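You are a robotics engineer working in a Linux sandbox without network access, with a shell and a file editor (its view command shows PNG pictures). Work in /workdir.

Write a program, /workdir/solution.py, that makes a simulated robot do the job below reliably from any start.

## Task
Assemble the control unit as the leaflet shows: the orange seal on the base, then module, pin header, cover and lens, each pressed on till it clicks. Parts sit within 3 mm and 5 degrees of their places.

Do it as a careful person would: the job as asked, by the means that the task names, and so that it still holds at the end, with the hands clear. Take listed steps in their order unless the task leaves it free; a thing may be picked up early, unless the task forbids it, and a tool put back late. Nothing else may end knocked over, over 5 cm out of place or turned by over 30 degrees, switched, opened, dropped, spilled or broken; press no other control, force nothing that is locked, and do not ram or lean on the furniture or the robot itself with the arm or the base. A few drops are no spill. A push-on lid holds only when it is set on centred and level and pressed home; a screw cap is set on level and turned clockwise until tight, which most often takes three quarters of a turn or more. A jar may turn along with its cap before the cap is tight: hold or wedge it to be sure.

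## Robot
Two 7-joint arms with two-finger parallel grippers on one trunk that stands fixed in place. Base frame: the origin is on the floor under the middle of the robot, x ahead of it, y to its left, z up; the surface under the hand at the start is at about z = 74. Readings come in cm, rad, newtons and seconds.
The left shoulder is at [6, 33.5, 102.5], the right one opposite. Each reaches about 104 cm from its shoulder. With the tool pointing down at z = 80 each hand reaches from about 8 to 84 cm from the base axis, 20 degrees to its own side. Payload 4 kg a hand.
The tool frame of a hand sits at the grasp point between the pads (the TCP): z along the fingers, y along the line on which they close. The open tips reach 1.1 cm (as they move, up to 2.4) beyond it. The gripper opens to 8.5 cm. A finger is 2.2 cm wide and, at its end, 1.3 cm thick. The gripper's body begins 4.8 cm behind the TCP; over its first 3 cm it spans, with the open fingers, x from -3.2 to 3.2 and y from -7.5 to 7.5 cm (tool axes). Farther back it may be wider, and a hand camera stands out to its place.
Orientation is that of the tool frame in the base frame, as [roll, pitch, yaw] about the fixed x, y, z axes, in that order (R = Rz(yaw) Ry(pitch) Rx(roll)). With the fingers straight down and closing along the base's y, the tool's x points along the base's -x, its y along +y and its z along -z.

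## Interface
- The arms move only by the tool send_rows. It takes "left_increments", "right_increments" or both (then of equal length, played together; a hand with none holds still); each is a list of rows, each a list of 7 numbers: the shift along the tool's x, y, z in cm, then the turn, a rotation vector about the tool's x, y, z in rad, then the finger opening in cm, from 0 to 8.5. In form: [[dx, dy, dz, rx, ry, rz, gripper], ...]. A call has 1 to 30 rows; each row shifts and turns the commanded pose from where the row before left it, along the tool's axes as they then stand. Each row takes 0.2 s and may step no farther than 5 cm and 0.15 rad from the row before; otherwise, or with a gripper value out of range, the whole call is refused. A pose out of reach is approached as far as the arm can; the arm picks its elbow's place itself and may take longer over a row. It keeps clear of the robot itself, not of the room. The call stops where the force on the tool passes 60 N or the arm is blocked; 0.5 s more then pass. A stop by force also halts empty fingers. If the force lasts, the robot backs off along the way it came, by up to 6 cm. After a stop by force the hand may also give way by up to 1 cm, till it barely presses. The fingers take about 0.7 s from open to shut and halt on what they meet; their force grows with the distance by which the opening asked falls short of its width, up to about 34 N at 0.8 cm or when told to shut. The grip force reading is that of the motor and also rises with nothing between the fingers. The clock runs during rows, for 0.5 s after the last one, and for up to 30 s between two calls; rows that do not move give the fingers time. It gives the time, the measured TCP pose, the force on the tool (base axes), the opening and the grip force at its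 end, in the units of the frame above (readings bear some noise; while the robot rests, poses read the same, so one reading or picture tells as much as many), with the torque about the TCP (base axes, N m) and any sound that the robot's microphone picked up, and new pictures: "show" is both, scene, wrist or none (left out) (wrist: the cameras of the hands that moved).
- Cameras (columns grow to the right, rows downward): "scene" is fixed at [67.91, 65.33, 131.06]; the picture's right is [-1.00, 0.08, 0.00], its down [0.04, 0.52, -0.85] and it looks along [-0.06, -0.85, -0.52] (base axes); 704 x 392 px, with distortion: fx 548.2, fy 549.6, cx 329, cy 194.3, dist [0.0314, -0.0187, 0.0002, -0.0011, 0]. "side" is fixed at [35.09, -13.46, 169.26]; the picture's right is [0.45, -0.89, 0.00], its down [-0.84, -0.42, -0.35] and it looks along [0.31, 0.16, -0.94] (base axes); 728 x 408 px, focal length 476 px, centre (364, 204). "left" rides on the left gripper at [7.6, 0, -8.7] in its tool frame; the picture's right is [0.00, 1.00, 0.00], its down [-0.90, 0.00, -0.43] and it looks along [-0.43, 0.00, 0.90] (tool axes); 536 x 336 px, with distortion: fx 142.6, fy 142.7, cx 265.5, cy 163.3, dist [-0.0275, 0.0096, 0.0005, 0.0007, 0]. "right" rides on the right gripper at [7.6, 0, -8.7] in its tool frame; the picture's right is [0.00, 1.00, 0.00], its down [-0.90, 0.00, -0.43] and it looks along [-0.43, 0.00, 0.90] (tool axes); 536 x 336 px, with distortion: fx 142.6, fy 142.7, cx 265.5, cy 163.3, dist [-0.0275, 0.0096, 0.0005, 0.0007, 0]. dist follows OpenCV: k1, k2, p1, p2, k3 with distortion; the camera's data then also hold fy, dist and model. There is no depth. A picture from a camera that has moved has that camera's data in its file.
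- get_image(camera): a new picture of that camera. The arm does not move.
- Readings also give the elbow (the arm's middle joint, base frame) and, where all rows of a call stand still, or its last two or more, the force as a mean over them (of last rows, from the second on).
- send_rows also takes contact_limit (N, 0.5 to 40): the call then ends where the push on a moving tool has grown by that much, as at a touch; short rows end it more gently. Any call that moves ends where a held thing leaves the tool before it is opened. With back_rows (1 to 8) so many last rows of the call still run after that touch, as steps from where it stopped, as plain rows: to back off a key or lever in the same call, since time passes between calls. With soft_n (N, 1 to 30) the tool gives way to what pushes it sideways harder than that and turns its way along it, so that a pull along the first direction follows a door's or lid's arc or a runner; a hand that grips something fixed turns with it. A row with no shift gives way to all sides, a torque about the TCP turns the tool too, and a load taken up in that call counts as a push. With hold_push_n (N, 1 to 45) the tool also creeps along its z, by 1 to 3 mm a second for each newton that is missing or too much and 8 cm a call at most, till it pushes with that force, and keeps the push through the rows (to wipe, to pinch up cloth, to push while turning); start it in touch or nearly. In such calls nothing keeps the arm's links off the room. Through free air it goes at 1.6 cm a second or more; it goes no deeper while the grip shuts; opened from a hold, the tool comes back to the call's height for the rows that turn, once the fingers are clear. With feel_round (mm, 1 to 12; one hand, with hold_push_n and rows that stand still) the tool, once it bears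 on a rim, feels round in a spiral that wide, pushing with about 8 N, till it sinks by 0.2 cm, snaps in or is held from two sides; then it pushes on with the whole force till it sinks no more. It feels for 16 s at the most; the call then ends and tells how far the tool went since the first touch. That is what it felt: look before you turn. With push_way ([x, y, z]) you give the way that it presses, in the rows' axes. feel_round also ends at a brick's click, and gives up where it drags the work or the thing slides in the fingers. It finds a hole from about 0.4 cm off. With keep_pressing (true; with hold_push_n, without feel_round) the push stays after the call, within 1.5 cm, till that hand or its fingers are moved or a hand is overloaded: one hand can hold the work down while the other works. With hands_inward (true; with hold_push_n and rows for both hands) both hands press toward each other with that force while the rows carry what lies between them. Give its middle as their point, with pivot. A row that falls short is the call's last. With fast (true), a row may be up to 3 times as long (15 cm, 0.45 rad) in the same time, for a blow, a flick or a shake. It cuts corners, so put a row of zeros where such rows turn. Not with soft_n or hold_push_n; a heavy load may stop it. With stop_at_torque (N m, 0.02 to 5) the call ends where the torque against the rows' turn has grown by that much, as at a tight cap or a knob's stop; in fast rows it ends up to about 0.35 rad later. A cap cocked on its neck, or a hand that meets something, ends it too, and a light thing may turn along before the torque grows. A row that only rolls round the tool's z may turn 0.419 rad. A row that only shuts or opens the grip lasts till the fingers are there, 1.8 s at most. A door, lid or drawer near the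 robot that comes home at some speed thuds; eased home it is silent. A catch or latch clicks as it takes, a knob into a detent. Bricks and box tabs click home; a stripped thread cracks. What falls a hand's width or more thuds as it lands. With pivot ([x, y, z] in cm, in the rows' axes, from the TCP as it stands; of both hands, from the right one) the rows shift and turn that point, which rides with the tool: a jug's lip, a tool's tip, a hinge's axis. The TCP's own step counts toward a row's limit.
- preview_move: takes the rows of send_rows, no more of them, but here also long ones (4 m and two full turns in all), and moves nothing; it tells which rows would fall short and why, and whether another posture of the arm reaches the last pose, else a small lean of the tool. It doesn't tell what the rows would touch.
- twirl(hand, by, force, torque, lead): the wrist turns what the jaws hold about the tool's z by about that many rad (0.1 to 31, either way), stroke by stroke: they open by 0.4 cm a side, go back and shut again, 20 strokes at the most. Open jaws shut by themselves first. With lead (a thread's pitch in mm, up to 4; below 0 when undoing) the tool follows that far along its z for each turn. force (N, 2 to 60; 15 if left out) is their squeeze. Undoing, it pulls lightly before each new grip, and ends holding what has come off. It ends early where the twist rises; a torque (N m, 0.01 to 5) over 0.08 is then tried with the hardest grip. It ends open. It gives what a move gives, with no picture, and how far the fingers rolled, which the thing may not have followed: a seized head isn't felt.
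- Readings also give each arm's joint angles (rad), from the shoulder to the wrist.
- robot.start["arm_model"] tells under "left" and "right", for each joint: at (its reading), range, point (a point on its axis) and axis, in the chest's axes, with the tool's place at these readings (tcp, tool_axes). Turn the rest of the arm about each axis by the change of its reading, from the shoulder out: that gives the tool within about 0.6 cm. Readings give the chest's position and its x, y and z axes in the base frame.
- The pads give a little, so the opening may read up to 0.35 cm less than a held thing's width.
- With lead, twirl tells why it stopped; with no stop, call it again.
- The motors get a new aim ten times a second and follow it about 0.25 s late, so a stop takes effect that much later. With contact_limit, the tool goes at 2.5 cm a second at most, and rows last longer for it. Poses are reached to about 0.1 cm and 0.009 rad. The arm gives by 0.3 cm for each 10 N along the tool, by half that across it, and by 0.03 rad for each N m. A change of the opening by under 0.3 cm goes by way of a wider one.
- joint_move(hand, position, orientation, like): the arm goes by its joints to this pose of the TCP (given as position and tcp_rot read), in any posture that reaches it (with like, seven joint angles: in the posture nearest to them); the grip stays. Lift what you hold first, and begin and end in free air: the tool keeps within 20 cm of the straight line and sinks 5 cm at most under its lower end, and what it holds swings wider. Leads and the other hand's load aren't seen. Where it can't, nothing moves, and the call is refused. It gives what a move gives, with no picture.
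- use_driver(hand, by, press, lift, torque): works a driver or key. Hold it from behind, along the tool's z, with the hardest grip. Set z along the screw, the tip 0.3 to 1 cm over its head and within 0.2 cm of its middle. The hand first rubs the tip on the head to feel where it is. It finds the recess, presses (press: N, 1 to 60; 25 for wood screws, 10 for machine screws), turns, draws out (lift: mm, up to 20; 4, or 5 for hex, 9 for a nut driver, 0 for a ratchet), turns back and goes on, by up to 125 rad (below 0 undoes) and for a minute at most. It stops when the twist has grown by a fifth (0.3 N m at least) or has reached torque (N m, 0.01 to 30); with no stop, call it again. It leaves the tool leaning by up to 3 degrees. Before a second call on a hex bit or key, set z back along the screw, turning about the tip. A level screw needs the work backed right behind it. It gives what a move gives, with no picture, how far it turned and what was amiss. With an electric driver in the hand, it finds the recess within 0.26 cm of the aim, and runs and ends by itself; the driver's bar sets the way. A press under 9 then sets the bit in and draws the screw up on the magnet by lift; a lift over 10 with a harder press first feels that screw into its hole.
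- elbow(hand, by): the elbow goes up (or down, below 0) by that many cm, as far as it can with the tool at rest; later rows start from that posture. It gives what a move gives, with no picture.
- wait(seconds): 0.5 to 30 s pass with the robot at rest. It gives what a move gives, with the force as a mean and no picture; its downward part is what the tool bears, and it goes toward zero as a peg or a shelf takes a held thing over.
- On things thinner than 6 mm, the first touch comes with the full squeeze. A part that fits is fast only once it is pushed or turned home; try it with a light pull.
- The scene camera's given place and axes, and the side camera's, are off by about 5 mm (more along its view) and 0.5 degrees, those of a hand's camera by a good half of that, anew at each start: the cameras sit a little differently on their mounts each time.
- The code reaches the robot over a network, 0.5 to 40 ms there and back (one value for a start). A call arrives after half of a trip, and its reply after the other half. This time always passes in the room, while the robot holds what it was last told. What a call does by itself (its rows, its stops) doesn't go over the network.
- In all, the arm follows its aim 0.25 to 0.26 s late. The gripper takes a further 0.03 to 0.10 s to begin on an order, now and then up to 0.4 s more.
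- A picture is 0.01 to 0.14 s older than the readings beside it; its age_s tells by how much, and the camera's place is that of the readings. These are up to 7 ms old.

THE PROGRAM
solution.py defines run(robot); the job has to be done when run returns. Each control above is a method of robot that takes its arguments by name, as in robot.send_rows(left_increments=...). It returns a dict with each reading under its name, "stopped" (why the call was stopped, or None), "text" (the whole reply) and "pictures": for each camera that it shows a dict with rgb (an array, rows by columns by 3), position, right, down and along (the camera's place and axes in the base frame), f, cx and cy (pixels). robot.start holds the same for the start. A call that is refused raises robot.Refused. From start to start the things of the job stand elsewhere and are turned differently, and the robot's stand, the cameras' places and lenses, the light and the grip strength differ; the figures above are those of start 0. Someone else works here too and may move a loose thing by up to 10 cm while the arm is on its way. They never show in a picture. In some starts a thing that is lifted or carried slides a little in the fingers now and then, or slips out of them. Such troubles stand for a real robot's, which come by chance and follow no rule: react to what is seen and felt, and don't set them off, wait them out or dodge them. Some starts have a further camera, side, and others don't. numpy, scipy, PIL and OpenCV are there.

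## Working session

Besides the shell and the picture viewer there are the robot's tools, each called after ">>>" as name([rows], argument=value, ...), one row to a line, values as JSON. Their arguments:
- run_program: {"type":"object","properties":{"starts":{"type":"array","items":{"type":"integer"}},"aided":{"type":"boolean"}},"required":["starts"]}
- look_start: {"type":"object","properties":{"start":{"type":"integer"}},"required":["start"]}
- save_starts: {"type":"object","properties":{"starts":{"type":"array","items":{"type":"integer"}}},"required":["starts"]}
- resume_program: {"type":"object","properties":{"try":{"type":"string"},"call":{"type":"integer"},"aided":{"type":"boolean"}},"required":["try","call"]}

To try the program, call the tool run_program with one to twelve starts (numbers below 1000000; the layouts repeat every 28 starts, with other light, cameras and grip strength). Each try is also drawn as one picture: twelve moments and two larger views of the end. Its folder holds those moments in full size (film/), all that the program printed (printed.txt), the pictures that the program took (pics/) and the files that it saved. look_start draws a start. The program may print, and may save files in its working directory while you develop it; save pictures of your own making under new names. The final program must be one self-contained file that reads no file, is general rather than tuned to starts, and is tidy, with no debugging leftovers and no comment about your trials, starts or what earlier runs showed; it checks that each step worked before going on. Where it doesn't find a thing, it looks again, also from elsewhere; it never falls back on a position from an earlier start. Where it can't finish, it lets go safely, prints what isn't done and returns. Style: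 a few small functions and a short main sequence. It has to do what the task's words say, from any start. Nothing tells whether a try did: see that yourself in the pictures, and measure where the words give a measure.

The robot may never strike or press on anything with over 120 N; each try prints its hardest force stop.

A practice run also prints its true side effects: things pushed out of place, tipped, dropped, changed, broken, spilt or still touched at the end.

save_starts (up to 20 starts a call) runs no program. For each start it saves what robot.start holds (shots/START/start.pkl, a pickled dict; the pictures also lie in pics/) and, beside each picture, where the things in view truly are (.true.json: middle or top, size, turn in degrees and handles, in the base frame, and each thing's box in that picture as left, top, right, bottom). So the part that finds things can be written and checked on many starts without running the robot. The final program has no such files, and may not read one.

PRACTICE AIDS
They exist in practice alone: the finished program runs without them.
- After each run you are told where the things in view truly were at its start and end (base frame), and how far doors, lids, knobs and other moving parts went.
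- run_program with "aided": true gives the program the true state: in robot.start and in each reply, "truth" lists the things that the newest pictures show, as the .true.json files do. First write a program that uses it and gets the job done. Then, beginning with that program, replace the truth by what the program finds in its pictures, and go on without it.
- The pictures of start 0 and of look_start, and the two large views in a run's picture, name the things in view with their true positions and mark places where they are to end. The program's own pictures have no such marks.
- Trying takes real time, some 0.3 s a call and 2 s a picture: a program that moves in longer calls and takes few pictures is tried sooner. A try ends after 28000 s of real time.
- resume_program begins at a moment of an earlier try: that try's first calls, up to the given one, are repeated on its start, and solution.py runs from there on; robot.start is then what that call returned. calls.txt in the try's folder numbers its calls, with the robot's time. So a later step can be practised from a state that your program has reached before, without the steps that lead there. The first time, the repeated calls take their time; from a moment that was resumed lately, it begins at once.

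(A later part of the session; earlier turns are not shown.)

```bash
cd /workdir && ls && wc -l src/*.py && cat build.sh final.py && cat src/a_motion.py
```

```text
__pycache__
build.sh
dev
final.py
lg.sh
mont.py
old
pics
runs
shots
solution.py
src
start0
tab.py
  223 src/a_motion.py
  127 src/b_models.py
  292 src/c_vision.py
  224 src/d_bench.py
  132 src/e_plan.py
  213 src/f_main.py
 1211 total
#!/bin/bash
# dev build
cd /workdir; cat src/a_motion.py src/b_models.py src/c_vision.py src/d_bench.py src/e_plan.py src/f_main.py dev/devlib.py $@ > solution.py; python3 -m py_compile solution.py && wc -l solution.py
import re, sys, py_compile
names = 'a_motion b_models c_vision d_bench e_plan f_main'.split()
text = ''.join(open(f'src/{n}.py').read() for n in names)
a = '''def hand_view(hand, picture=None):  # DEV signature
    """A picture from the hand's camera, undistorted and balanced by the bench's colour."""
    if picture is None:  # DEV
        hand.stay()
        picture = seen(hand, hand.robot.get_image(camera=hand.side))["pictures"][hand.side]
'''
b = '''def hand_view(hand):
    """A picture from the hand's camera, undistorted and balanced by the bench's colour."""
    hand.stay()
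    picture = hand.robot.get_image(camera=hand.side)["pictures"][hand.side]
'''
assert a in text
text = text.replace(a, b)
text = ''.join(l for l in text.splitlines(True) if '# DEV' not in l)
assert 'DEV' not in text
out = sys.argv[1] if len(sys.argv) > 1 else 'solution.py'
open(out, 'w').write(text)
py_compile.compile(out, doraise=True)
print(len(text.splitlines()), 'lines')
"""Assemble the control unit: seal, module, pin header, cover and lens onto the base.

Lengths are in cm, angles in rad, and poses are 4 x 4 matrices in the robot's base frame.
"""
import itertools
from contextlib import suppress
from dataclasses import dataclass

import cv2
import numpy as np
from scipy import ndimage
from scipy.spatial.transform import Rotation

# ---------------------------------------------------------------- geometry

UP = np.array([0., 0., 1.])
FINGERS_DOWN = np.diag([1., -1., -1., 1.])


def pose(shift=(0, 0, 0), turn=(0, 0, 0)):
    """A pose from a shift and a rotation vector."""
    matrix = np.eye(4)
    matrix[:3, :3] = Rotation.from_rotvec(turn).as_matrix()
    matrix[:3, 3] = shift
    return matrix


def apply(matrix, points):
    return points @ np.swapaxes(matrix[..., :3, :3], -1, -2) + matrix[..., None, :3, 3]


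def between(start, goal):
    """The shift and the rotation vector from one pose to another, in the first one's axes."""
    step = np.linalg.inv(start) @ goal
    return step[:3, 3], Rotation.from_matrix(step[:3, :3]).as_rotvec()


def distance(start, goal):
    return np.linalg.norm(goal[:3, 3] - start[:3, 3])


def excess(value, limit):
    return np.maximum(value - limit, 0)


def raised(matrix, by):
    return pose(by * UP) @ matrix


def tool_pose(point, heading, lean=(0, 0, 0)):
    """Fingers down with the camera toward the heading, then leant by a rotation vector."""
    return pose(point, lean) @ pose(turn=heading * UP) @ FINGERS_DOWN


def heading_of(tool):
    return np.arctan2(tool[..., 1, 0] + tool[..., 0, 1], tool[..., 0, 0] - tool[..., 1, 1])


def lean_of(tool):
    upright = tool_pose((0, 0, 0), heading_of(tool))
    return Rotation.from_matrix(tool[:3, :3] @ upright[:3, :3].T).as_rotvec()


# ---------------------------------------------------------------- the hands

WIDE = 8.5                  # full opening
REACH = 72.8                # from the shoulder to the wrist's centre, with a margin
FOLDED = 35.0               # the same where the elbow gets near its stop
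WRIST = 31.0                # from the wrist's centre to the TCP
MID_ROLL = 0.5              # middle of the last joint's useful range
POSTURE = [-.5, .4, 0, 1.75, 0, 1, 2.4]     # about the joint angles at home
TOUCH = 4                   # newtons that end a careful move


def fingertip(opening):
    """How far the fingertips reach beyond the TCP."""
    return np.interp(opening, [0, 1, 3, 4, 5.5, 6.5, 7.5, 8.5], [2.39, 2.44, 2.36, 2.25, 2.0, 1.77, 1.46, 1.1])


def hand_outline(closed, opened):
    """Points on the hand, in the tool frame, as its fingers go from one opening to another."""
    points = [(x, y, z) for x, width, z in ((3.2, 7.5, -4.8), (-3.2, 7.5, -4.8), (3.2, 3.5, -4.8), (-3.2, 3.5, -4.8),
                                            (10.7, 2.5, -8), (10.7, 2.5, -12), (7, 2.5, -8), (-6.2, 2.5, -9),
                                            (9.5, 4.5, -15), (-4.5, 4.5, -30)) for y in (-width, width)]
    for x, side in itertools.product(np.linspace(-1.1, 1.1, 5), (-1, 1)):
        points += [(x, side * (opening / 2 + out), fingertip(opening) - back) for opening, out, back in (
            (closed, .35, 0), (closed, 1.1, 0), (opened, .7, 0), (opened, 1.6, 0), (opened, 1.8, 1.7), (opened, 3.3, 3.5))]
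    return np.array(points)


class Setback(Exception):
    """A step did not work out."""


class Lost(Exception):
    """A thing is nowhere to be seen."""


class Hand:
    """One arm. Every move is worked out from the measured pose."""

    def __init__(self, robot, side):
        self.robot, self.side = robot, side
        self.sign = 1 if side == "left" else -1
        self.shoulder = np.array([6, 33.5 * self.sign, 102.5])
        self.home = tool_pose((42, 55 * self.sign, 93), -2.0 * self.sign)
        self.mount = np.eye(4)          # correction of the camera's given pose
        self.balance = 1                # correction of its colours
        self.grip = WIDE                # the opening asked for
        self.task = None                # the plan for the part that it holds
        self.clicks = 0                 # those heard, less the pops of parts that came loose again
        self.read(robot.start)

    def read(self, reply):
        self.reply = reply
        self.tool = pose(reply[f"{self.side}_position"])
        self.tool[:3, :3] = Rotation.from_euler("xyz", reply[f"{self.side}_tcp_rot"]).as_matrix()
        self.opening = reply[f"{self.side}_opening"]
        self.force = np.array(reply[f"{self.side}_ft_force"])
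        self.clicks += reply["text"].count("snap") - reply["text"].count("pop")
        *_, bend, self.last_joint = reply[f"{self.side}_joint angles"]
        self.flipped = bend < -.5       # the wrist is bent the other way than usual

    @property
    def holding(self):
        return self.task and self.opening > self.grip + .2

    def stretch(self, tool):
        """The vector from the shoulder to the wrist's centre."""
        return tool[..., :3, 3] - WRIST * tool[..., :3, 2] - self.shoulder

    def bearing(self, tool):
        arm = self.stretch(tool)
        return np.arctan2(arm[..., 1], arm[..., 0])

    def roll(self, tool):
        """About the angle of the last joint, which cannot turn through its stop."""
        near = self.last_joint if tool is self.tool else MID_ROLL
        angle = self.sign * (self.bearing(tool) - heading_of(tool))
        return near + (angle - near + np.pi) % (2 * np.pi) - np.pi

    def path(self, start, goal, step=4.5, turn=.13):
        """Poses along a straight line, turning the way that the last joint allows."""
        ends = [np.r_[t[:3, 3], self.bearing(t) - self.sign * self.roll(t), lean_of(t)] for t in (start, goal)]
        change = ends[1] - ends[0]
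        count = 1 + int(max(np.linalg.norm(change[:3]) / step, np.linalg.norm(change[3:]) / turn))
        return np.array([tool_pose(v[:3], v[3], v[4:]) for v in np.linspace(*ends, count + 1)])

    def rows(self, waypoints, step, turn):
        legs = [self.path(start, goal, step, turn) for start, goal in itertools.pairwise([self.tool, *waypoints])]
        return [[*np.concatenate(between(a, b)).tolist(), float(self.grip)] for leg in legs for a, b in itertools.pairwise(leg)]

    def send(self, rows, **options):
        """Play rows; True if they all ran."""
        for first in range(0, len(rows), 30):
            self.read(self.robot.send_rows(**{f"{self.side}_increments": rows[first:first + 30]}, show="none", **options))
            note(self)  # DEV
            if "left the tool" in self.reply["text"]:
                self.stay(4)
                return False
            if self.task and not self.holding:
                raise Setback(f"the {self.task.part.name} has slipped out of the fingers")
            if self.reply["stopped"] or "out of reach" in self.reply["text"]:
                return False
        return True

    def move(self, *waypoints, step=4.5, **options):
        return self.send(self.rows(waypoints, step, .13), **options)

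    def settle(self, goal):
        """Take out what the arm's friction leaves of the way to the goal."""
        for _ in range(5):
            shift, turn = between(self.tool, goal)
            if np.abs(shift).max() < .04 and np.abs(turn).max() < .006:
                break
            if not self.move(self.tool @ pose(.8 * shift, .8 * turn), contact_limit=TOUCH):
                break

    def stay(self, count=1):
        return self.send([[0, 0, 0, 0, 0, 0, float(self.grip)]] * count)

    def set_grip(self, opening):
        self.grip = np.clip(opening, 0, WIDE)
        self.stay(4)

    def unwind(self, height):
        """Rise to a height, turning the last joint off its stop, and go home by the joints into the usual posture."""
        self.move(tool_pose((*self.tool[:2, 3], height), heading_of(self.tool) + self.sign * self.last_joint / 4), step=2)
        if self.tool[2, 3] > height - 8:
            with suppress(self.robot.Refused):
                self.read(self.robot.joint_move(
                    hand=self.side, position=self.home[:3, 3].tolist(), like=POSTURE,
                    orientation=Rotation.from_matrix(self.home[:3, :3]).as_euler("xyz").tolist()))
                log('  unwound', self.tool[:3, 3], self.reply[self.side + '_joint angles'])  # DEV

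    def reaches(self, *waypoints):
        """Whether the arm can pass through all these poses."""
        try:
            reply = self.robot.preview_move(**{f"{self.side}_increments": self.rows(waypoints, 25, .7)})
        except self.robot.Refused:
            return False
        if "short" in reply["text"]: log('   preview', self.side, reply["text"][:300])  # DEV
        return "short" not in reply["text"]

    def facing(self, point, roll, offset):
        """A pose that has a point at an offset in its frame, leant as far as the reach demands."""
        outward = np.r_[(point - self.shoulder)[:2], 0]
        heading = np.arctan2(outward[1], outward[0]) - self.sign * roll
        axis = np.cross(outward, UP) / np.linalg.norm(outward)
        for lean in np.arange(0, .7, .05):
            tool = tool_pose(point, heading, lean * axis) @ pose(-offset * (1 + .9 * lean * UP))
            if np.linalg.norm(self.stretch(tool)) < REACH - 1:
                break
        return tool

    def strain(self, tools):
        """A cost for poses near the arm's limits, infinite beyond them."""
        arm, roll = self.stretch(tools), self.roll(tools)
        length = np.linalg.norm(arm, axis=-1)
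        backward = -np.sum(arm[..., :2] * tools[..., :2, 2], axis=-1) / length
        cost = .25 * (excess(length, REACH - 2.5) + excess(FOLDED + 6, length))
        cost += 3 * excess(np.abs(roll - .4), 2.2) + 10 * excess(backward, .45)
        return np.where((length > FOLDED) & (length < REACH) & (roll > -2.25) & (roll < 3.3), cost, np.inf)
```

```bash
cd /workdir && cat src/b_models.py src/c_vision.py
```

```text
# ---------------------------------------------------------------- the parts

BENCH, LIGHT, DARK, ORANGE, GREEN, BLUE, RED = range(7)
COLOURS = np.array([[112, 138, 160], [135, 145, 152], [50, 56, 65], [160, 90, 58],
                    [45, 100, 70], [39, 59, 110], [125, 45, 52]], np.float32)


def box(x0, x1, y1, y0=None):
    y0 = -y1 if y0 is None else y0
    return np.array([[x0, y0], [x1, y0], [x1, y1], [x0, y1]])


def disc(x, radius):
    angles = np.arange(12) * np.pi / 6
    return radius * np.c_[np.cos(angles), np.sin(angles)] + (x, 0)


def solid(colour, z0, z1, outline, holes=(), top=None):
    """The faces of an upright prism in drawing order, each as (colour, z0, z1, contours)."""
    def ring(points, z):
        return np.c_[points, np.full(len(points), z)]

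    def walls(lower, upper):
        lower, upper = ring(lower, z0), ring(upper, z1)
        return [[np.array([lower[i - 1], lower[i], upper[i], upper[i - 1]])] for i in range(len(lower))]

    top = outline if top is None else top
    faces = [[ring(contour, z1) for contour in (top, *holes)]]
    if z1 > z0:
        inside = [wall for hole in holes for wall in walls(hole[::-1], hole[::-1])]
        faces = inside + walls(outline, top) + faces + [[ring(contour, z0) for contour in (outline[::-1], *holes)]]
    return [(colour, z0, z1, contours) for contours in faces]


def marking(colour, z, outline, holes=()):
    """A single face, seen from the side from which its outline runs anticlockwise."""
    return solid(colour, z, z, outline, holes)


def shifted(model, shift):
    return [(colour, z0 + shift[2], z1 + shift[2], [contour + shift for contour in contours])
            for colour, z0, z1, contours in model]


def corners(model):
    return np.concatenate([face[3][0] for face in model])


BASE = [*solid(LIGHT, 0, .46, box(-6.19, 6.19, 2.9)),
        *marking(DARK, .46, disc(-5.31, .31)), *marking(DARK, .46, disc(5.31, .31)),
        *solid(LIGHT, .46, .84, box(-3.86, 3.86, 2.36)), *solid(LIGHT, .84, .96, box(-3.86, 3.86, 2.36)),
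        *solid(DARK, .96, 1.5, box(-3.7, 3.7, 2.2), [box(-.58, .6, 1.18), box(2.23, 3.17, .97)]),
        *marking(LIGHT, 1.5, box(-3.56, 1.17, 1.66), [box(-3.44, 1.05, 1.54)])]
SEAL = solid(ORANGE, 0, .4, box(-4.4, 4.4, 2.9), [box(-3.9, 3.9, 2.4)])
MODULE = [*solid(DARK, 0, .42, box(.7, 1.7, 1.1)), *solid(GREEN, .42, 1.37, box(-2.27, 2.27, 1.57)),
          *solid(DARK, 1.37, 1.5, box(.55, 1.1, .4, -.25)), *solid(GREEN, 1.37, 1.76, box(-1.98, .28, 1.09)),
          *marking(LIGHT, 1.76, box(-1.98, .28, 1.09), [box(-1.83, .13, .94)]),
          *marking(GREEN, 1.76, box(-1.58, -.17, .66, .09)), *marking(GREEN, 1.76, box(-1.08, -.67, -.2, -.7)),
          *solid(LIGHT, 1.37, 1.82, box(1.26, 2.07, 1.08)), *marking(DARK, 1.82, box(1.44, 1.89, .9))]
HEADER = [*solid(DARK, 0, .42, box(-.39, .39, .9)), *solid(BLUE, .42, 2.4, box(-.68, .68, 1.38)),
          *solid(BLUE, 2.4, 2.98, box(-.68, .68, 1.38)), *solid(BLUE, 2.98, 3.56, box(-.57, .57, 1.27)),
          *marking(BLUE, 3.56, box(-.42, .42, 1.13))]
COVER = [*solid(LIGHT, 0, 2.67, box(-4.26, 4.26, 2.76), [box(-3.98, 3.98, 2.48)]),
         *marking(LIGHT, 2.4, box(-3.98, 3.98, 2.48)[::-1], [box(1.97, 3.44, 1.43), box(-1.82, -1.22, .3)]),
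         *marking(LIGHT, 2.67, box(-4.26, 4.26, 2.76)), *marking(DARK, 2.67, box(1.97, 3.44, 1.43)),
         *marking(LIGHT, 2.67, box(-3.48, .89, -1.75, -2.06)),
         *solid(LIGHT, 2.67, 2.95, disc(-1.52, .79)), *marking(DARK, 2.95, disc(-1.52, .33))]
LENS = [*solid(RED, 0, .58, disc(0, .29)), *solid(RED, .58, 1.2, disc(0, .66)),
        *solid(RED, 1.2, 1.6, disc(0, .66), top=disc(0, .3))]


@dataclass
class Grip:
    """Two opposite faces of a part by which it can be held."""
    frame: np.ndarray       # in the part's, with x along the faces and y along the line on which the fingers close
    width: float
    length: float
    heights: tuple          # lower and upper edge of the faces
    floors: tuple = ()      # (half width, height) of what the fingertips must stay above at the seat, if fit for that

    @property
    def overturn(self):
        """The half turn about the closing line that leaves the faces where they are."""
        middle = self.frame @ pose(np.mean(self.heights) * UP)
        return middle @ pose(turn=(0, np.pi, 0)) @ np.linalg.inv(middle)


@dataclass
class Part:
    name: str
    model: list
    symmetry: int = 1       # how many headings look and fit alike
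    turns: tuple = ((0, 0, 0),)     # the ways it may lie, the usual one first
    tilt: float = .3        # how far it may lean when it lies the usual way
    seat: tuple = (0, 0, 0)         # its place in the base's frame
    entry: float = 0        # height above the seat at which it first meets the unit
    grips: tuple = ()
    clicks: bool = True
    tumble: float = np.pi           # how far it can be tilted before it looks as it did before
    two_faced: bool = False         # whether it looks the same from above when it stands upside down

    def alike(self, place):
        return np.array([place @ pose(turn=2 * np.pi * k / self.symmetry * UP) for k in range(self.symmetry)])


QUARTER = np.pi / 2
OVERTURNED = (np.pi, 0, 0)
BY_SIDES, BY_ENDS = pose(), pose(turn=QUARTER * UP)
BY_TOP_AND_FOOT = pose(turn=-QUARTER * UP) @ pose(turn=(QUARTER, 0, 0))
HOUSING = Part("base", BASE, tilt=.002)
PARTS = (
    Part("seal", SEAL, 2, seat=(0, 0, .46), entry=1.05, clicks=False, tumble=QUARTER,
         grips=(Grip(BY_SIDES, 5.8, 8.8, (0, .4), ((1.1, -.24),)),
                Grip(BY_SIDES @ pose((0, 2.65, 0)), .5, 5.4, (0, .4)), Grip(BY_ENDS @ pose((0, 4.15, 0)), .5, 2.4, (0, .4)))),
    Part("module", MODULE, 1, ((0, -.14, 0), (QUARTER, 0, 0), (-QUARTER, 0, 0), OVERTURNED), .3, (-1.19, 0, 1.08), .45,
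         (Grip(BY_SIDES, 3.2, 4.6, (.42, 1.35), ((1.1, .55),)), Grip(BY_ENDS, 4.6, 3.2, (.42, 1.35), ((1.1, .55),)))),
    Part("header", HEADER, 2, ((0, 0, 0), (0, QUARTER, 0), (QUARTER, 0, 0), OVERTURNED), .02, (2.7, 0, 1.08), .45,
         (Grip(BY_SIDES, 2.8, 1.4, (.42, 3), ((1.1, 1),)), Grip(BY_ENDS, 1.4, 2.8, (.42, 3), ((1.1, 1.95),)),
          Grip(pose(1.78 * UP) @ BY_TOP_AND_FOOT, 3.55, 1.8, (-.4, .4)))),
    Part("cover", COVER, 1, ((0, 0, 0), (0, 1, 0), (0, -1, 0), OVERTURNED), .3, (0, 0, .88), 3.8,
         (Grip(BY_SIDES, 5.5, 8.5, (0, 2.67), ((1.1, .6),)),)),
    Part("lens", LENS, 12, ((0, 0, 0), (0, QUARTER, 0)), .02, (-1.53, 0, 3.27), .6, two_faced=True,
         grips=(Grip(BY_SIDES, 1.34, .2, (.58, 1.25), ((.42, .66), (1.1, .4))),
                Grip(pose(.85 * UP) @ BY_TOP_AND_FOOT, 1.7, .5, (-.5, .3)))))
MODELS = dict(base=BASE, seal=SEAL, module=MODULE, header=HEADER, cover=COVER, lens=LENS)  # DEV


# ---------------------------------------------------------------- seeing

SOFT, TRUST, OUTLIER = 0.8, 0.02, 12
MOUNT_DOUBT = np.array([.3, .3, .3, .006, .006, .006])
BENCH_HEIGHT = 74.0         # about; a touch tells more
FINE = 4                    # subpixels per pixel when a part is drawn


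def blur(image, sigma):
    return cv2.GaussianBlur(image, (2 * int(2.5 * sigma + .5) + 1,) * 2, sigma)


def classify(rgb):
    """The colour class of each pixel of a balanced picture."""
    red, green, blue = np.moveaxis(blur(rgb, 0.6), -1, 0)
    total = red + green + blue + 1
    warmth, tint = (red - blue) / total, (green - (red + blue) / 2) / total
    return np.select([total < 90, tint > .035, (warmth > -.03) & (tint < -.28 * (warmth + .12) - .005), warmth > .02,
                      (warmth < -.17) & (tint < -.03), total < np.where(warmth < -.1, 190, 240), warmth < -.09],
                     [DARK, GREEN, RED, ORANGE, BLUE, DARK, BENCH], LIGHT)


class View:
    """A pinhole camera with, for each colour, how much each pixel speaks for it (1) or against it (-1)."""

    def __init__(self, given, lens, hand=None):
        self.given, self.lens, self.hand = given, lens, hand
        self.rgb = self.hidden = self.evidence = None

    @property
    def camera(self):
        return self.given @ self.hand.mount if self.hand else self.given

    def project(self, points):
        local = apply(np.linalg.inv(self.camera), points) @ self.lens.T
        return local[..., :2] / np.maximum(local[..., 2:], 1e-3)

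    def sample(self, image, points):
        """The image's values at points in space, NaN where these are out of sight."""
        column, row = np.moveaxis(np.clip(np.rint(self.project(points)), -1, 1e4).astype(int), -1, 0)
        inside = (column >= 0) & (column < image.shape[1]) & (row >= 0) & (row < image.shape[0])
        row, column = row * inside, column * inside
        values = image[row, column].astype(np.float32)
        values[~inside | self.hidden[row, column]] = np.nan
        return values


def behind_gripper(view):
    """The pixels whose rays meet the fingers, the gripper's body or what it holds."""
    camera = np.linalg.inv(view.hand.tool) @ view.camera
    rows, columns = np.indices(view.rgb.shape[:2])
    rays = np.dstack([columns, rows, np.ones_like(rows)]) @ (camera[:3, :3] @ np.linalg.inv(view.lens)).T
    _, y, z = np.moveaxis(camera[:3, 3] + rays * ((1.2 - camera[0, 3]) / np.minimum(rays[..., :1], -1e-6)), -1, 0)
    return (z < -4.3) | ((z < 1.6) & (np.abs(y) > 2.9)) if view.hand.grip == WIDE else z < 5


def hand_view(hand, picture=None):  # DEV signature
    """A picture from the hand's camera, undistorted and balanced by the bench's colour."""
    if picture is None:  # DEV
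        hand.stay()
        picture = seen(hand, hand.robot.get_image(camera=hand.side))["pictures"][hand.side]
    given = pose(picture["position"])
    given[:3, :3] = np.c_[picture["right"], picture["down"], picture["along"]]
    lens = np.array([[picture["f"], 0, picture["cx"]], [0, picture.get("fy", picture["f"]), picture["cy"]], [0, 0, 1]])
    view = View(given, lens, hand)
    view.rgb = np.float32(cv2.undistort(picture["rgb"], lens, np.array(picture.get("dist", np.zeros(5)))))
    view.hidden = behind_gripper(view) | (view.rgb.max(axis=2) == 0)
    middle = np.mgrid[52:78:1., -40:40:1., BENCH_HEIGHT:BENCH_HEIGHT + 1].reshape(3, -1).T
    samples = view.sample(view.rgb, middle)
    if np.isfinite(samples[:, 0]).sum() > 300:
        hand.balance = COLOURS[BENCH] / np.nanmedian(samples, axis=0)
    view.rgb *= hand.balance
    view.classes = classify(view.rgb)
    view.evidence = np.float32([np.where(view.classes == colour, 1, -1) for colour in range(len(COLOURS))])
    return view


CELL = 0.25
GRID = np.moveaxis(np.mgrid[30:100:CELL, -60:60:CELL, 0:1], 0, -1)[:, :, 0]


def top_view(views, height):
    """The views merged into one from far above, true for things at this height."""
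    layers = np.array([view.sample(view.classes, GRID + height * UP) for view in views])
    seen = np.maximum(np.isfinite(layers).sum(axis=0), 1)
    top = View(tool_pose(GRID[0, 0] + (height + 1e4) * UP, np.pi / 2), np.diag([1e4 / CELL, 1e4 / CELL, 1]))
    top.evidence = np.float32([2 * (layers == colour).sum(axis=0) / seen - 1 for colour in range(len(COLOURS))])
    return top


def cells(points):
    """The index of the grid cells under these points."""
    index = np.clip((points[..., :2] - GRID[0, 0, :2]) / CELL, 0, np.subtract(GRID.shape[:2], 1)).astype(int)
    return index[..., 0], index[..., 1]


def distance_to(mask):
    return ndimage.distance_transform_edt(~mask) * CELL


def beyond_bench(bare):
    """Where the bench ends or the leaflet stands: the wide areas in which no bare bench was seen."""
    size = int(12 / CELL)
    return ndimage.maximum_filter(ndimage.uniform_filter(np.float32(bare), size) < .04, size + 2)


class Patch:
    """The piece of a view round a part, in which the part's model is drawn and compared."""

    def __init__(self, view, model, place, margin):
        self.view, self.model = view, model
        pixels = view.project(apply(place, corners(model)))
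        size = np.array(view.evidence.shape[:0:-1])
        self.low = np.clip(pixels.min(axis=0) - margin, 0, size - 8).astype(int)
        high = np.clip(pixels.max(axis=0) + margin, self.low + 8, size).astype(int)
        self.box = np.s_[self.low[1]:high[1], self.low[0]:high[0]]
        self.shape = tuple(high - self.low)[::-1]
        self.colours = np.array([face[0] for face in model])
        contours = [contour for face in model for contour in face[3]]
        self.points = np.concatenate(contours)
        self.cuts = np.cumsum([len(contour) for contour in contours])[:-1]
        firsts = np.array([face[3][0][:3] for face in model])
        self.origins, self.normals = firsts[:, 0], np.cross(firsts[:, 1] - firsts[:, 0], firsts[:, 2] - firsts[:, 1])

    def draw(self, place, fine):
        """The numbers of the faces in sight, and how much of each pixel each of them covers."""
        eye = (np.linalg.inv(place) @ self.view.camera)[:3, 3]
        pixels = (self.view.project(apply(place, self.points)) - self.low + .5) * fine - .5
        outlines = iter(np.split(np.rint(np.clip(pixels, -1e4, 1e4) * 16).astype(np.int32), self.cuts))
        polygons = [[next(outlines) for _ in face[3]] for face in self.model]
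        facing = np.flatnonzero(np.sum((eye - self.origins) * self.normals, axis=1) > 0)
        image = np.zeros(np.multiply(self.shape, fine), np.uint8)
        for i in sorted(facing, key=lambda i: min(eye[2] - self.model[i][1], self.model[i][2] - eye[2])):
            cv2.fillPoly(image, polygons[i], int(i + 1), shift=4)
        faces = np.union1d(np.flatnonzero(cv2.calcHist([image], [0], None, [255], [1, 256])), facing[:1])
        masks = (cv2.compare(image, int(i + 1), cv2.CMP_EQ) for i in faces)
        return faces, np.float32([cv2.resize(mask, self.shape[::-1], interpolation=cv2.INTER_AREA) for mask in masks]) / 255

    def layers(self, place):
        """How much of each pixel each of the model's colours covers, and the main colour."""
        faces, cover = self.draw(place, 2)
        layers = {colour: cover[self.colours[faces] == colour].sum(axis=0) for colour in set(self.colours[faces])}
        return layers, max(layers, key=lambda colour: layers[colour].sum())

    def colouring(self, place):
        """The share of the model's main colour that the picture shows where it should."""
        layers, main = self.layers(place)
        return layers[main][self.view.classes[self.box] == main].sum() / max(layers[main].sum(), 1)

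    def agreement(self, place, shifts):
        """How well the picture's colours agree with the model's at each shift."""
        wanted, main = self.layers(place)
        inside = sum(wanted.values())
        wanted[main] -= .3 * (cv2.dilate(inside, np.ones((7, 7))) - inside)
        centre = apply(place, self.points).mean(axis=0)
        moves = np.rint(self.view.project(centre + shifts) - self.view.project(centre[None])).clip(-500, 500).astype(int)
        first, size = moves.min(axis=0), np.ptp(moves, axis=0) + self.shape[::-1]
        crop = np.c_[np.eye(2), -self.low - first]
        total = sum(cv2.matchTemplate(cv2.warpAffine(self.view.evidence[colour], crop, size), template, cv2.TM_CCORR)
                    for colour, template in wanted.items())
        return total[moves[:, 1] - first[1], moves[:, 0] - first[0]]

    def background(self, alpha, colour):
        """The picture with the part, and all that has its colour, filled in from around."""
        rgb = self.view.rgb[self.box]
        own = cv2.dilate(np.uint8(self.view.classes[self.box] == colour), np.ones((3, 3)))
        known = np.float32((cv2.dilate(alpha, np.ones((3, 3))) < .1) & (own == 0))[..., None]
        filled = COLOURS[BENCH]
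        for sigma in (8, 3, 1.2):
            filled = (blur(rgb * known, sigma) + .02 * filled) / (blur(known, sigma)[..., None] + .02)
        return np.where(known > 0, rgb, filled)

    def flow(self, place, faces, cover):
        """How each pixel's column and row change with each small shift and turn of the part."""
        camera = np.linalg.inv(place) @ self.view.camera
        eye, lens = camera[:3, 3], self.view.lens @ camera[:3, :3].T
        rows, columns = np.mgrid[self.box]
        rays = np.float32(np.dstack([columns, rows, np.ones_like(rows)]) @ np.linalg.inv(lens).T)
        depth = 1e-4 * np.linalg.norm(eye)
        for i, share in zip(faces, cover):
            extent = (self.model[i][3][0] - eye) @ lens[2]
            plane = (self.origins[i] - eye) @ self.normals[i] / np.minimum(rays @ self.normals[i], -1e-9)
            depth = depth + share * np.clip(plane, extent.min(), extent.max())
        depth = (depth / (cover.sum(axis=0) + 1e-4))[..., None]
        shifts = [(lens[axis] - pixels[..., None] * lens[2]) / depth for axis, pixels in enumerate((columns, rows))]
        return np.float32([np.moveaxis(np.dstack([shift, np.cross(eye + rays * depth, shift)]), -1, 0) for shift in shifts])

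    def equations(self, place, sigma):
        """The normal equations for a small step of the part, and the mismatch with and without the part.

        Each face takes the colour that the picture shows there; only detail of about the blur's size counts.
        """
        def band(image):
            return (blur(image, sigma) - blur(image, 2 + 2 * sigma)).reshape(-1, *image.shape[2:])

        faces, cover = self.draw(place, FINE)
        cover = np.array([blur(face, SOFT) for face in cover])
        rgb, alpha, palette = self.view.rgb[self.box], cover.sum(axis=0), COLOURS[self.colours[faces]]
        background = self.background(alpha, self.colours[faces[cover.sum(axis=(1, 2)).argmax()]])
        soft = blur(background, SOFT)
        design = np.array([band(face) for face in cover])
        solver = np.float32(np.linalg.inv(design @ design.T + TRUST * sigma ** 3 * np.eye(len(faces)))) @ design
        rest = band(rgb - soft * (1 - alpha[..., None]))
        palette = palette + solver @ (rest - design.T @ palette)
        error, layer = rest - design.T @ palette, np.tensordot(cover, palette, (0, 0))
        edges = [np.gradient(layer, axis=axis) - soft * np.gradient(alpha, axis=axis)[..., None] for axis in (1, 0)]
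        across, down = self.flow(place, faces, cover)[..., None]
        slopes = np.array([band(change) for change in -across * edges[0] - down * edges[1]])
        slopes -= design.T @ (solver @ slopes)
        size, bare = (np.sum(values ** 2, axis=1) / OUTLIER ** 2 for values in (error, band(rgb - soft)))
        weighted = (slopes / (1 + size)[:, None]).reshape(6, -1) / 30 ** 2
        return weighted @ slopes.reshape(6, -1).T, weighted @ error.ravel(), [np.log1p(size).sum(), np.log1p(bare).sum()]


def adjoint(matrix):
    """Carries a small step (shift, turn) from the axes of a pose into those of its parent."""
    rotation = matrix[:3, :3]
    return np.block([[rotation, np.cross(matrix[:3, 3], rotation.T).T], [np.zeros((3, 3)), rotation]])


@dataclass
class Belief:
    """Where a model is expected, and the doubt about that as shifts and turns about its middle."""
    model: list
    place: np.ndarray
    doubt: tuple


def refine(belief, views, place, blurs, calibrate=False):
    """Move a model till it matches the views. Gives its place, and each view's mismatch with and without it.

    With calibrate, the mount of the camera that took the views is corrected as well.
    """
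    hand, frame, inverse = views[0].hand, pose(middle_of(belief.model, belief.place)), np.linalg.inv
    prior = np.diag(1 / np.square(np.r_[belief.doubt, MOUNT_DOUBT * (1 if calibrate else 1e-4)]))
    patches = [Patch(view, belief.model, place, 12) for view in views]
    for sigma in blurs:
        strayed = between(frame, place @ inverse(belief.place) @ frame) + between(np.eye(4), hand.mount if calibrate else np.eye(4))
        matrix, vector, mismatch = prior, -prior @ np.concatenate(strayed), []
        for patch in patches:
            square, pull, cost = patch.equations(place, sigma)
            chain = np.c_[adjoint(inverse(place) @ frame), -adjoint(inverse(place) @ patch.view.camera)]
            matrix, vector, mismatch = matrix + chain.T @ square @ chain, vector + chain.T @ pull, mismatch + [cost]
        step = np.linalg.solve(matrix, vector)
        place = frame @ pose(step[:3], step[3:6]) @ inverse(frame) @ place
        if calibrate:
            hand.mount = hand.mount @ pose(step[6:9], step[9:])
    return place, np.array(mismatch)


def best_fit(beliefs, views, calibrate=False):
    """Of several beliefs, the one that explains most. Gives its place and the share explained in each view."""
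    fits = []
    for belief in beliefs:
        place, mismatch = refine(belief, views, belief.place, (3, 2, 2, 1.3))
        colours = sum(Patch(view, belief.model, place, 4).agreement(place, np.zeros((1, 3)))[0] for view in views)
        fits.append((np.diff(mismatch).sum() + colours, place, belief))
    _, place, belief = max(fits, key=lambda fit: fit[0])
    if calibrate:
        place, _ = refine(belief, views, belief.place, (4, 4, 3, 3, 2, 1.3), calibrate)
    place, mismatch = refine(belief, views, place, (1, 1, 1), calibrate)
    coloured = np.mean([Patch(view, belief.model, place, 4).colouring(place) for view in views]) > .5
    return place, coloured * (1 - mismatch[:, 0] / np.maximum(mismatch[:, 1], 1))


def search(model, views, places, shifts):
    """Each place at the shift where the colours agree best, the best first."""
    found = []
    for place in places:
        scores = sum(Patch(view, model, place, 4).agreement(place, shifts) for view in views)
        found.append((scores.max(), pose(shifts[scores.argmax()]) @ place))
    return [place for _, place in sorted(found, key=lambda entry: -entry[0])]


def middle_of(model, place):
    points = corners(model)
    return apply(place, (points.min(axis=0) + points.max(axis=0))[None] / 2)[0]


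def turned(model, place, turn):
    """A place turned about the model's middle."""
    middle = middle_of(model, place)
    return pose(middle, turn) @ pose(-middle) @ place


def resting(model, point, turn, headings=np.radians(np.arange(0, 360, 15))):
    """Poses of a model that lies on a point after a turn, one for each heading."""
    lying = pose(turn=turn)
    foot = np.r_[middle_of(model, lying)[:2], apply(lying, corners(model))[:, 2].min()]
    return [pose(point, heading * UP) @ pose(-foot) @ lying for heading in headings]
```

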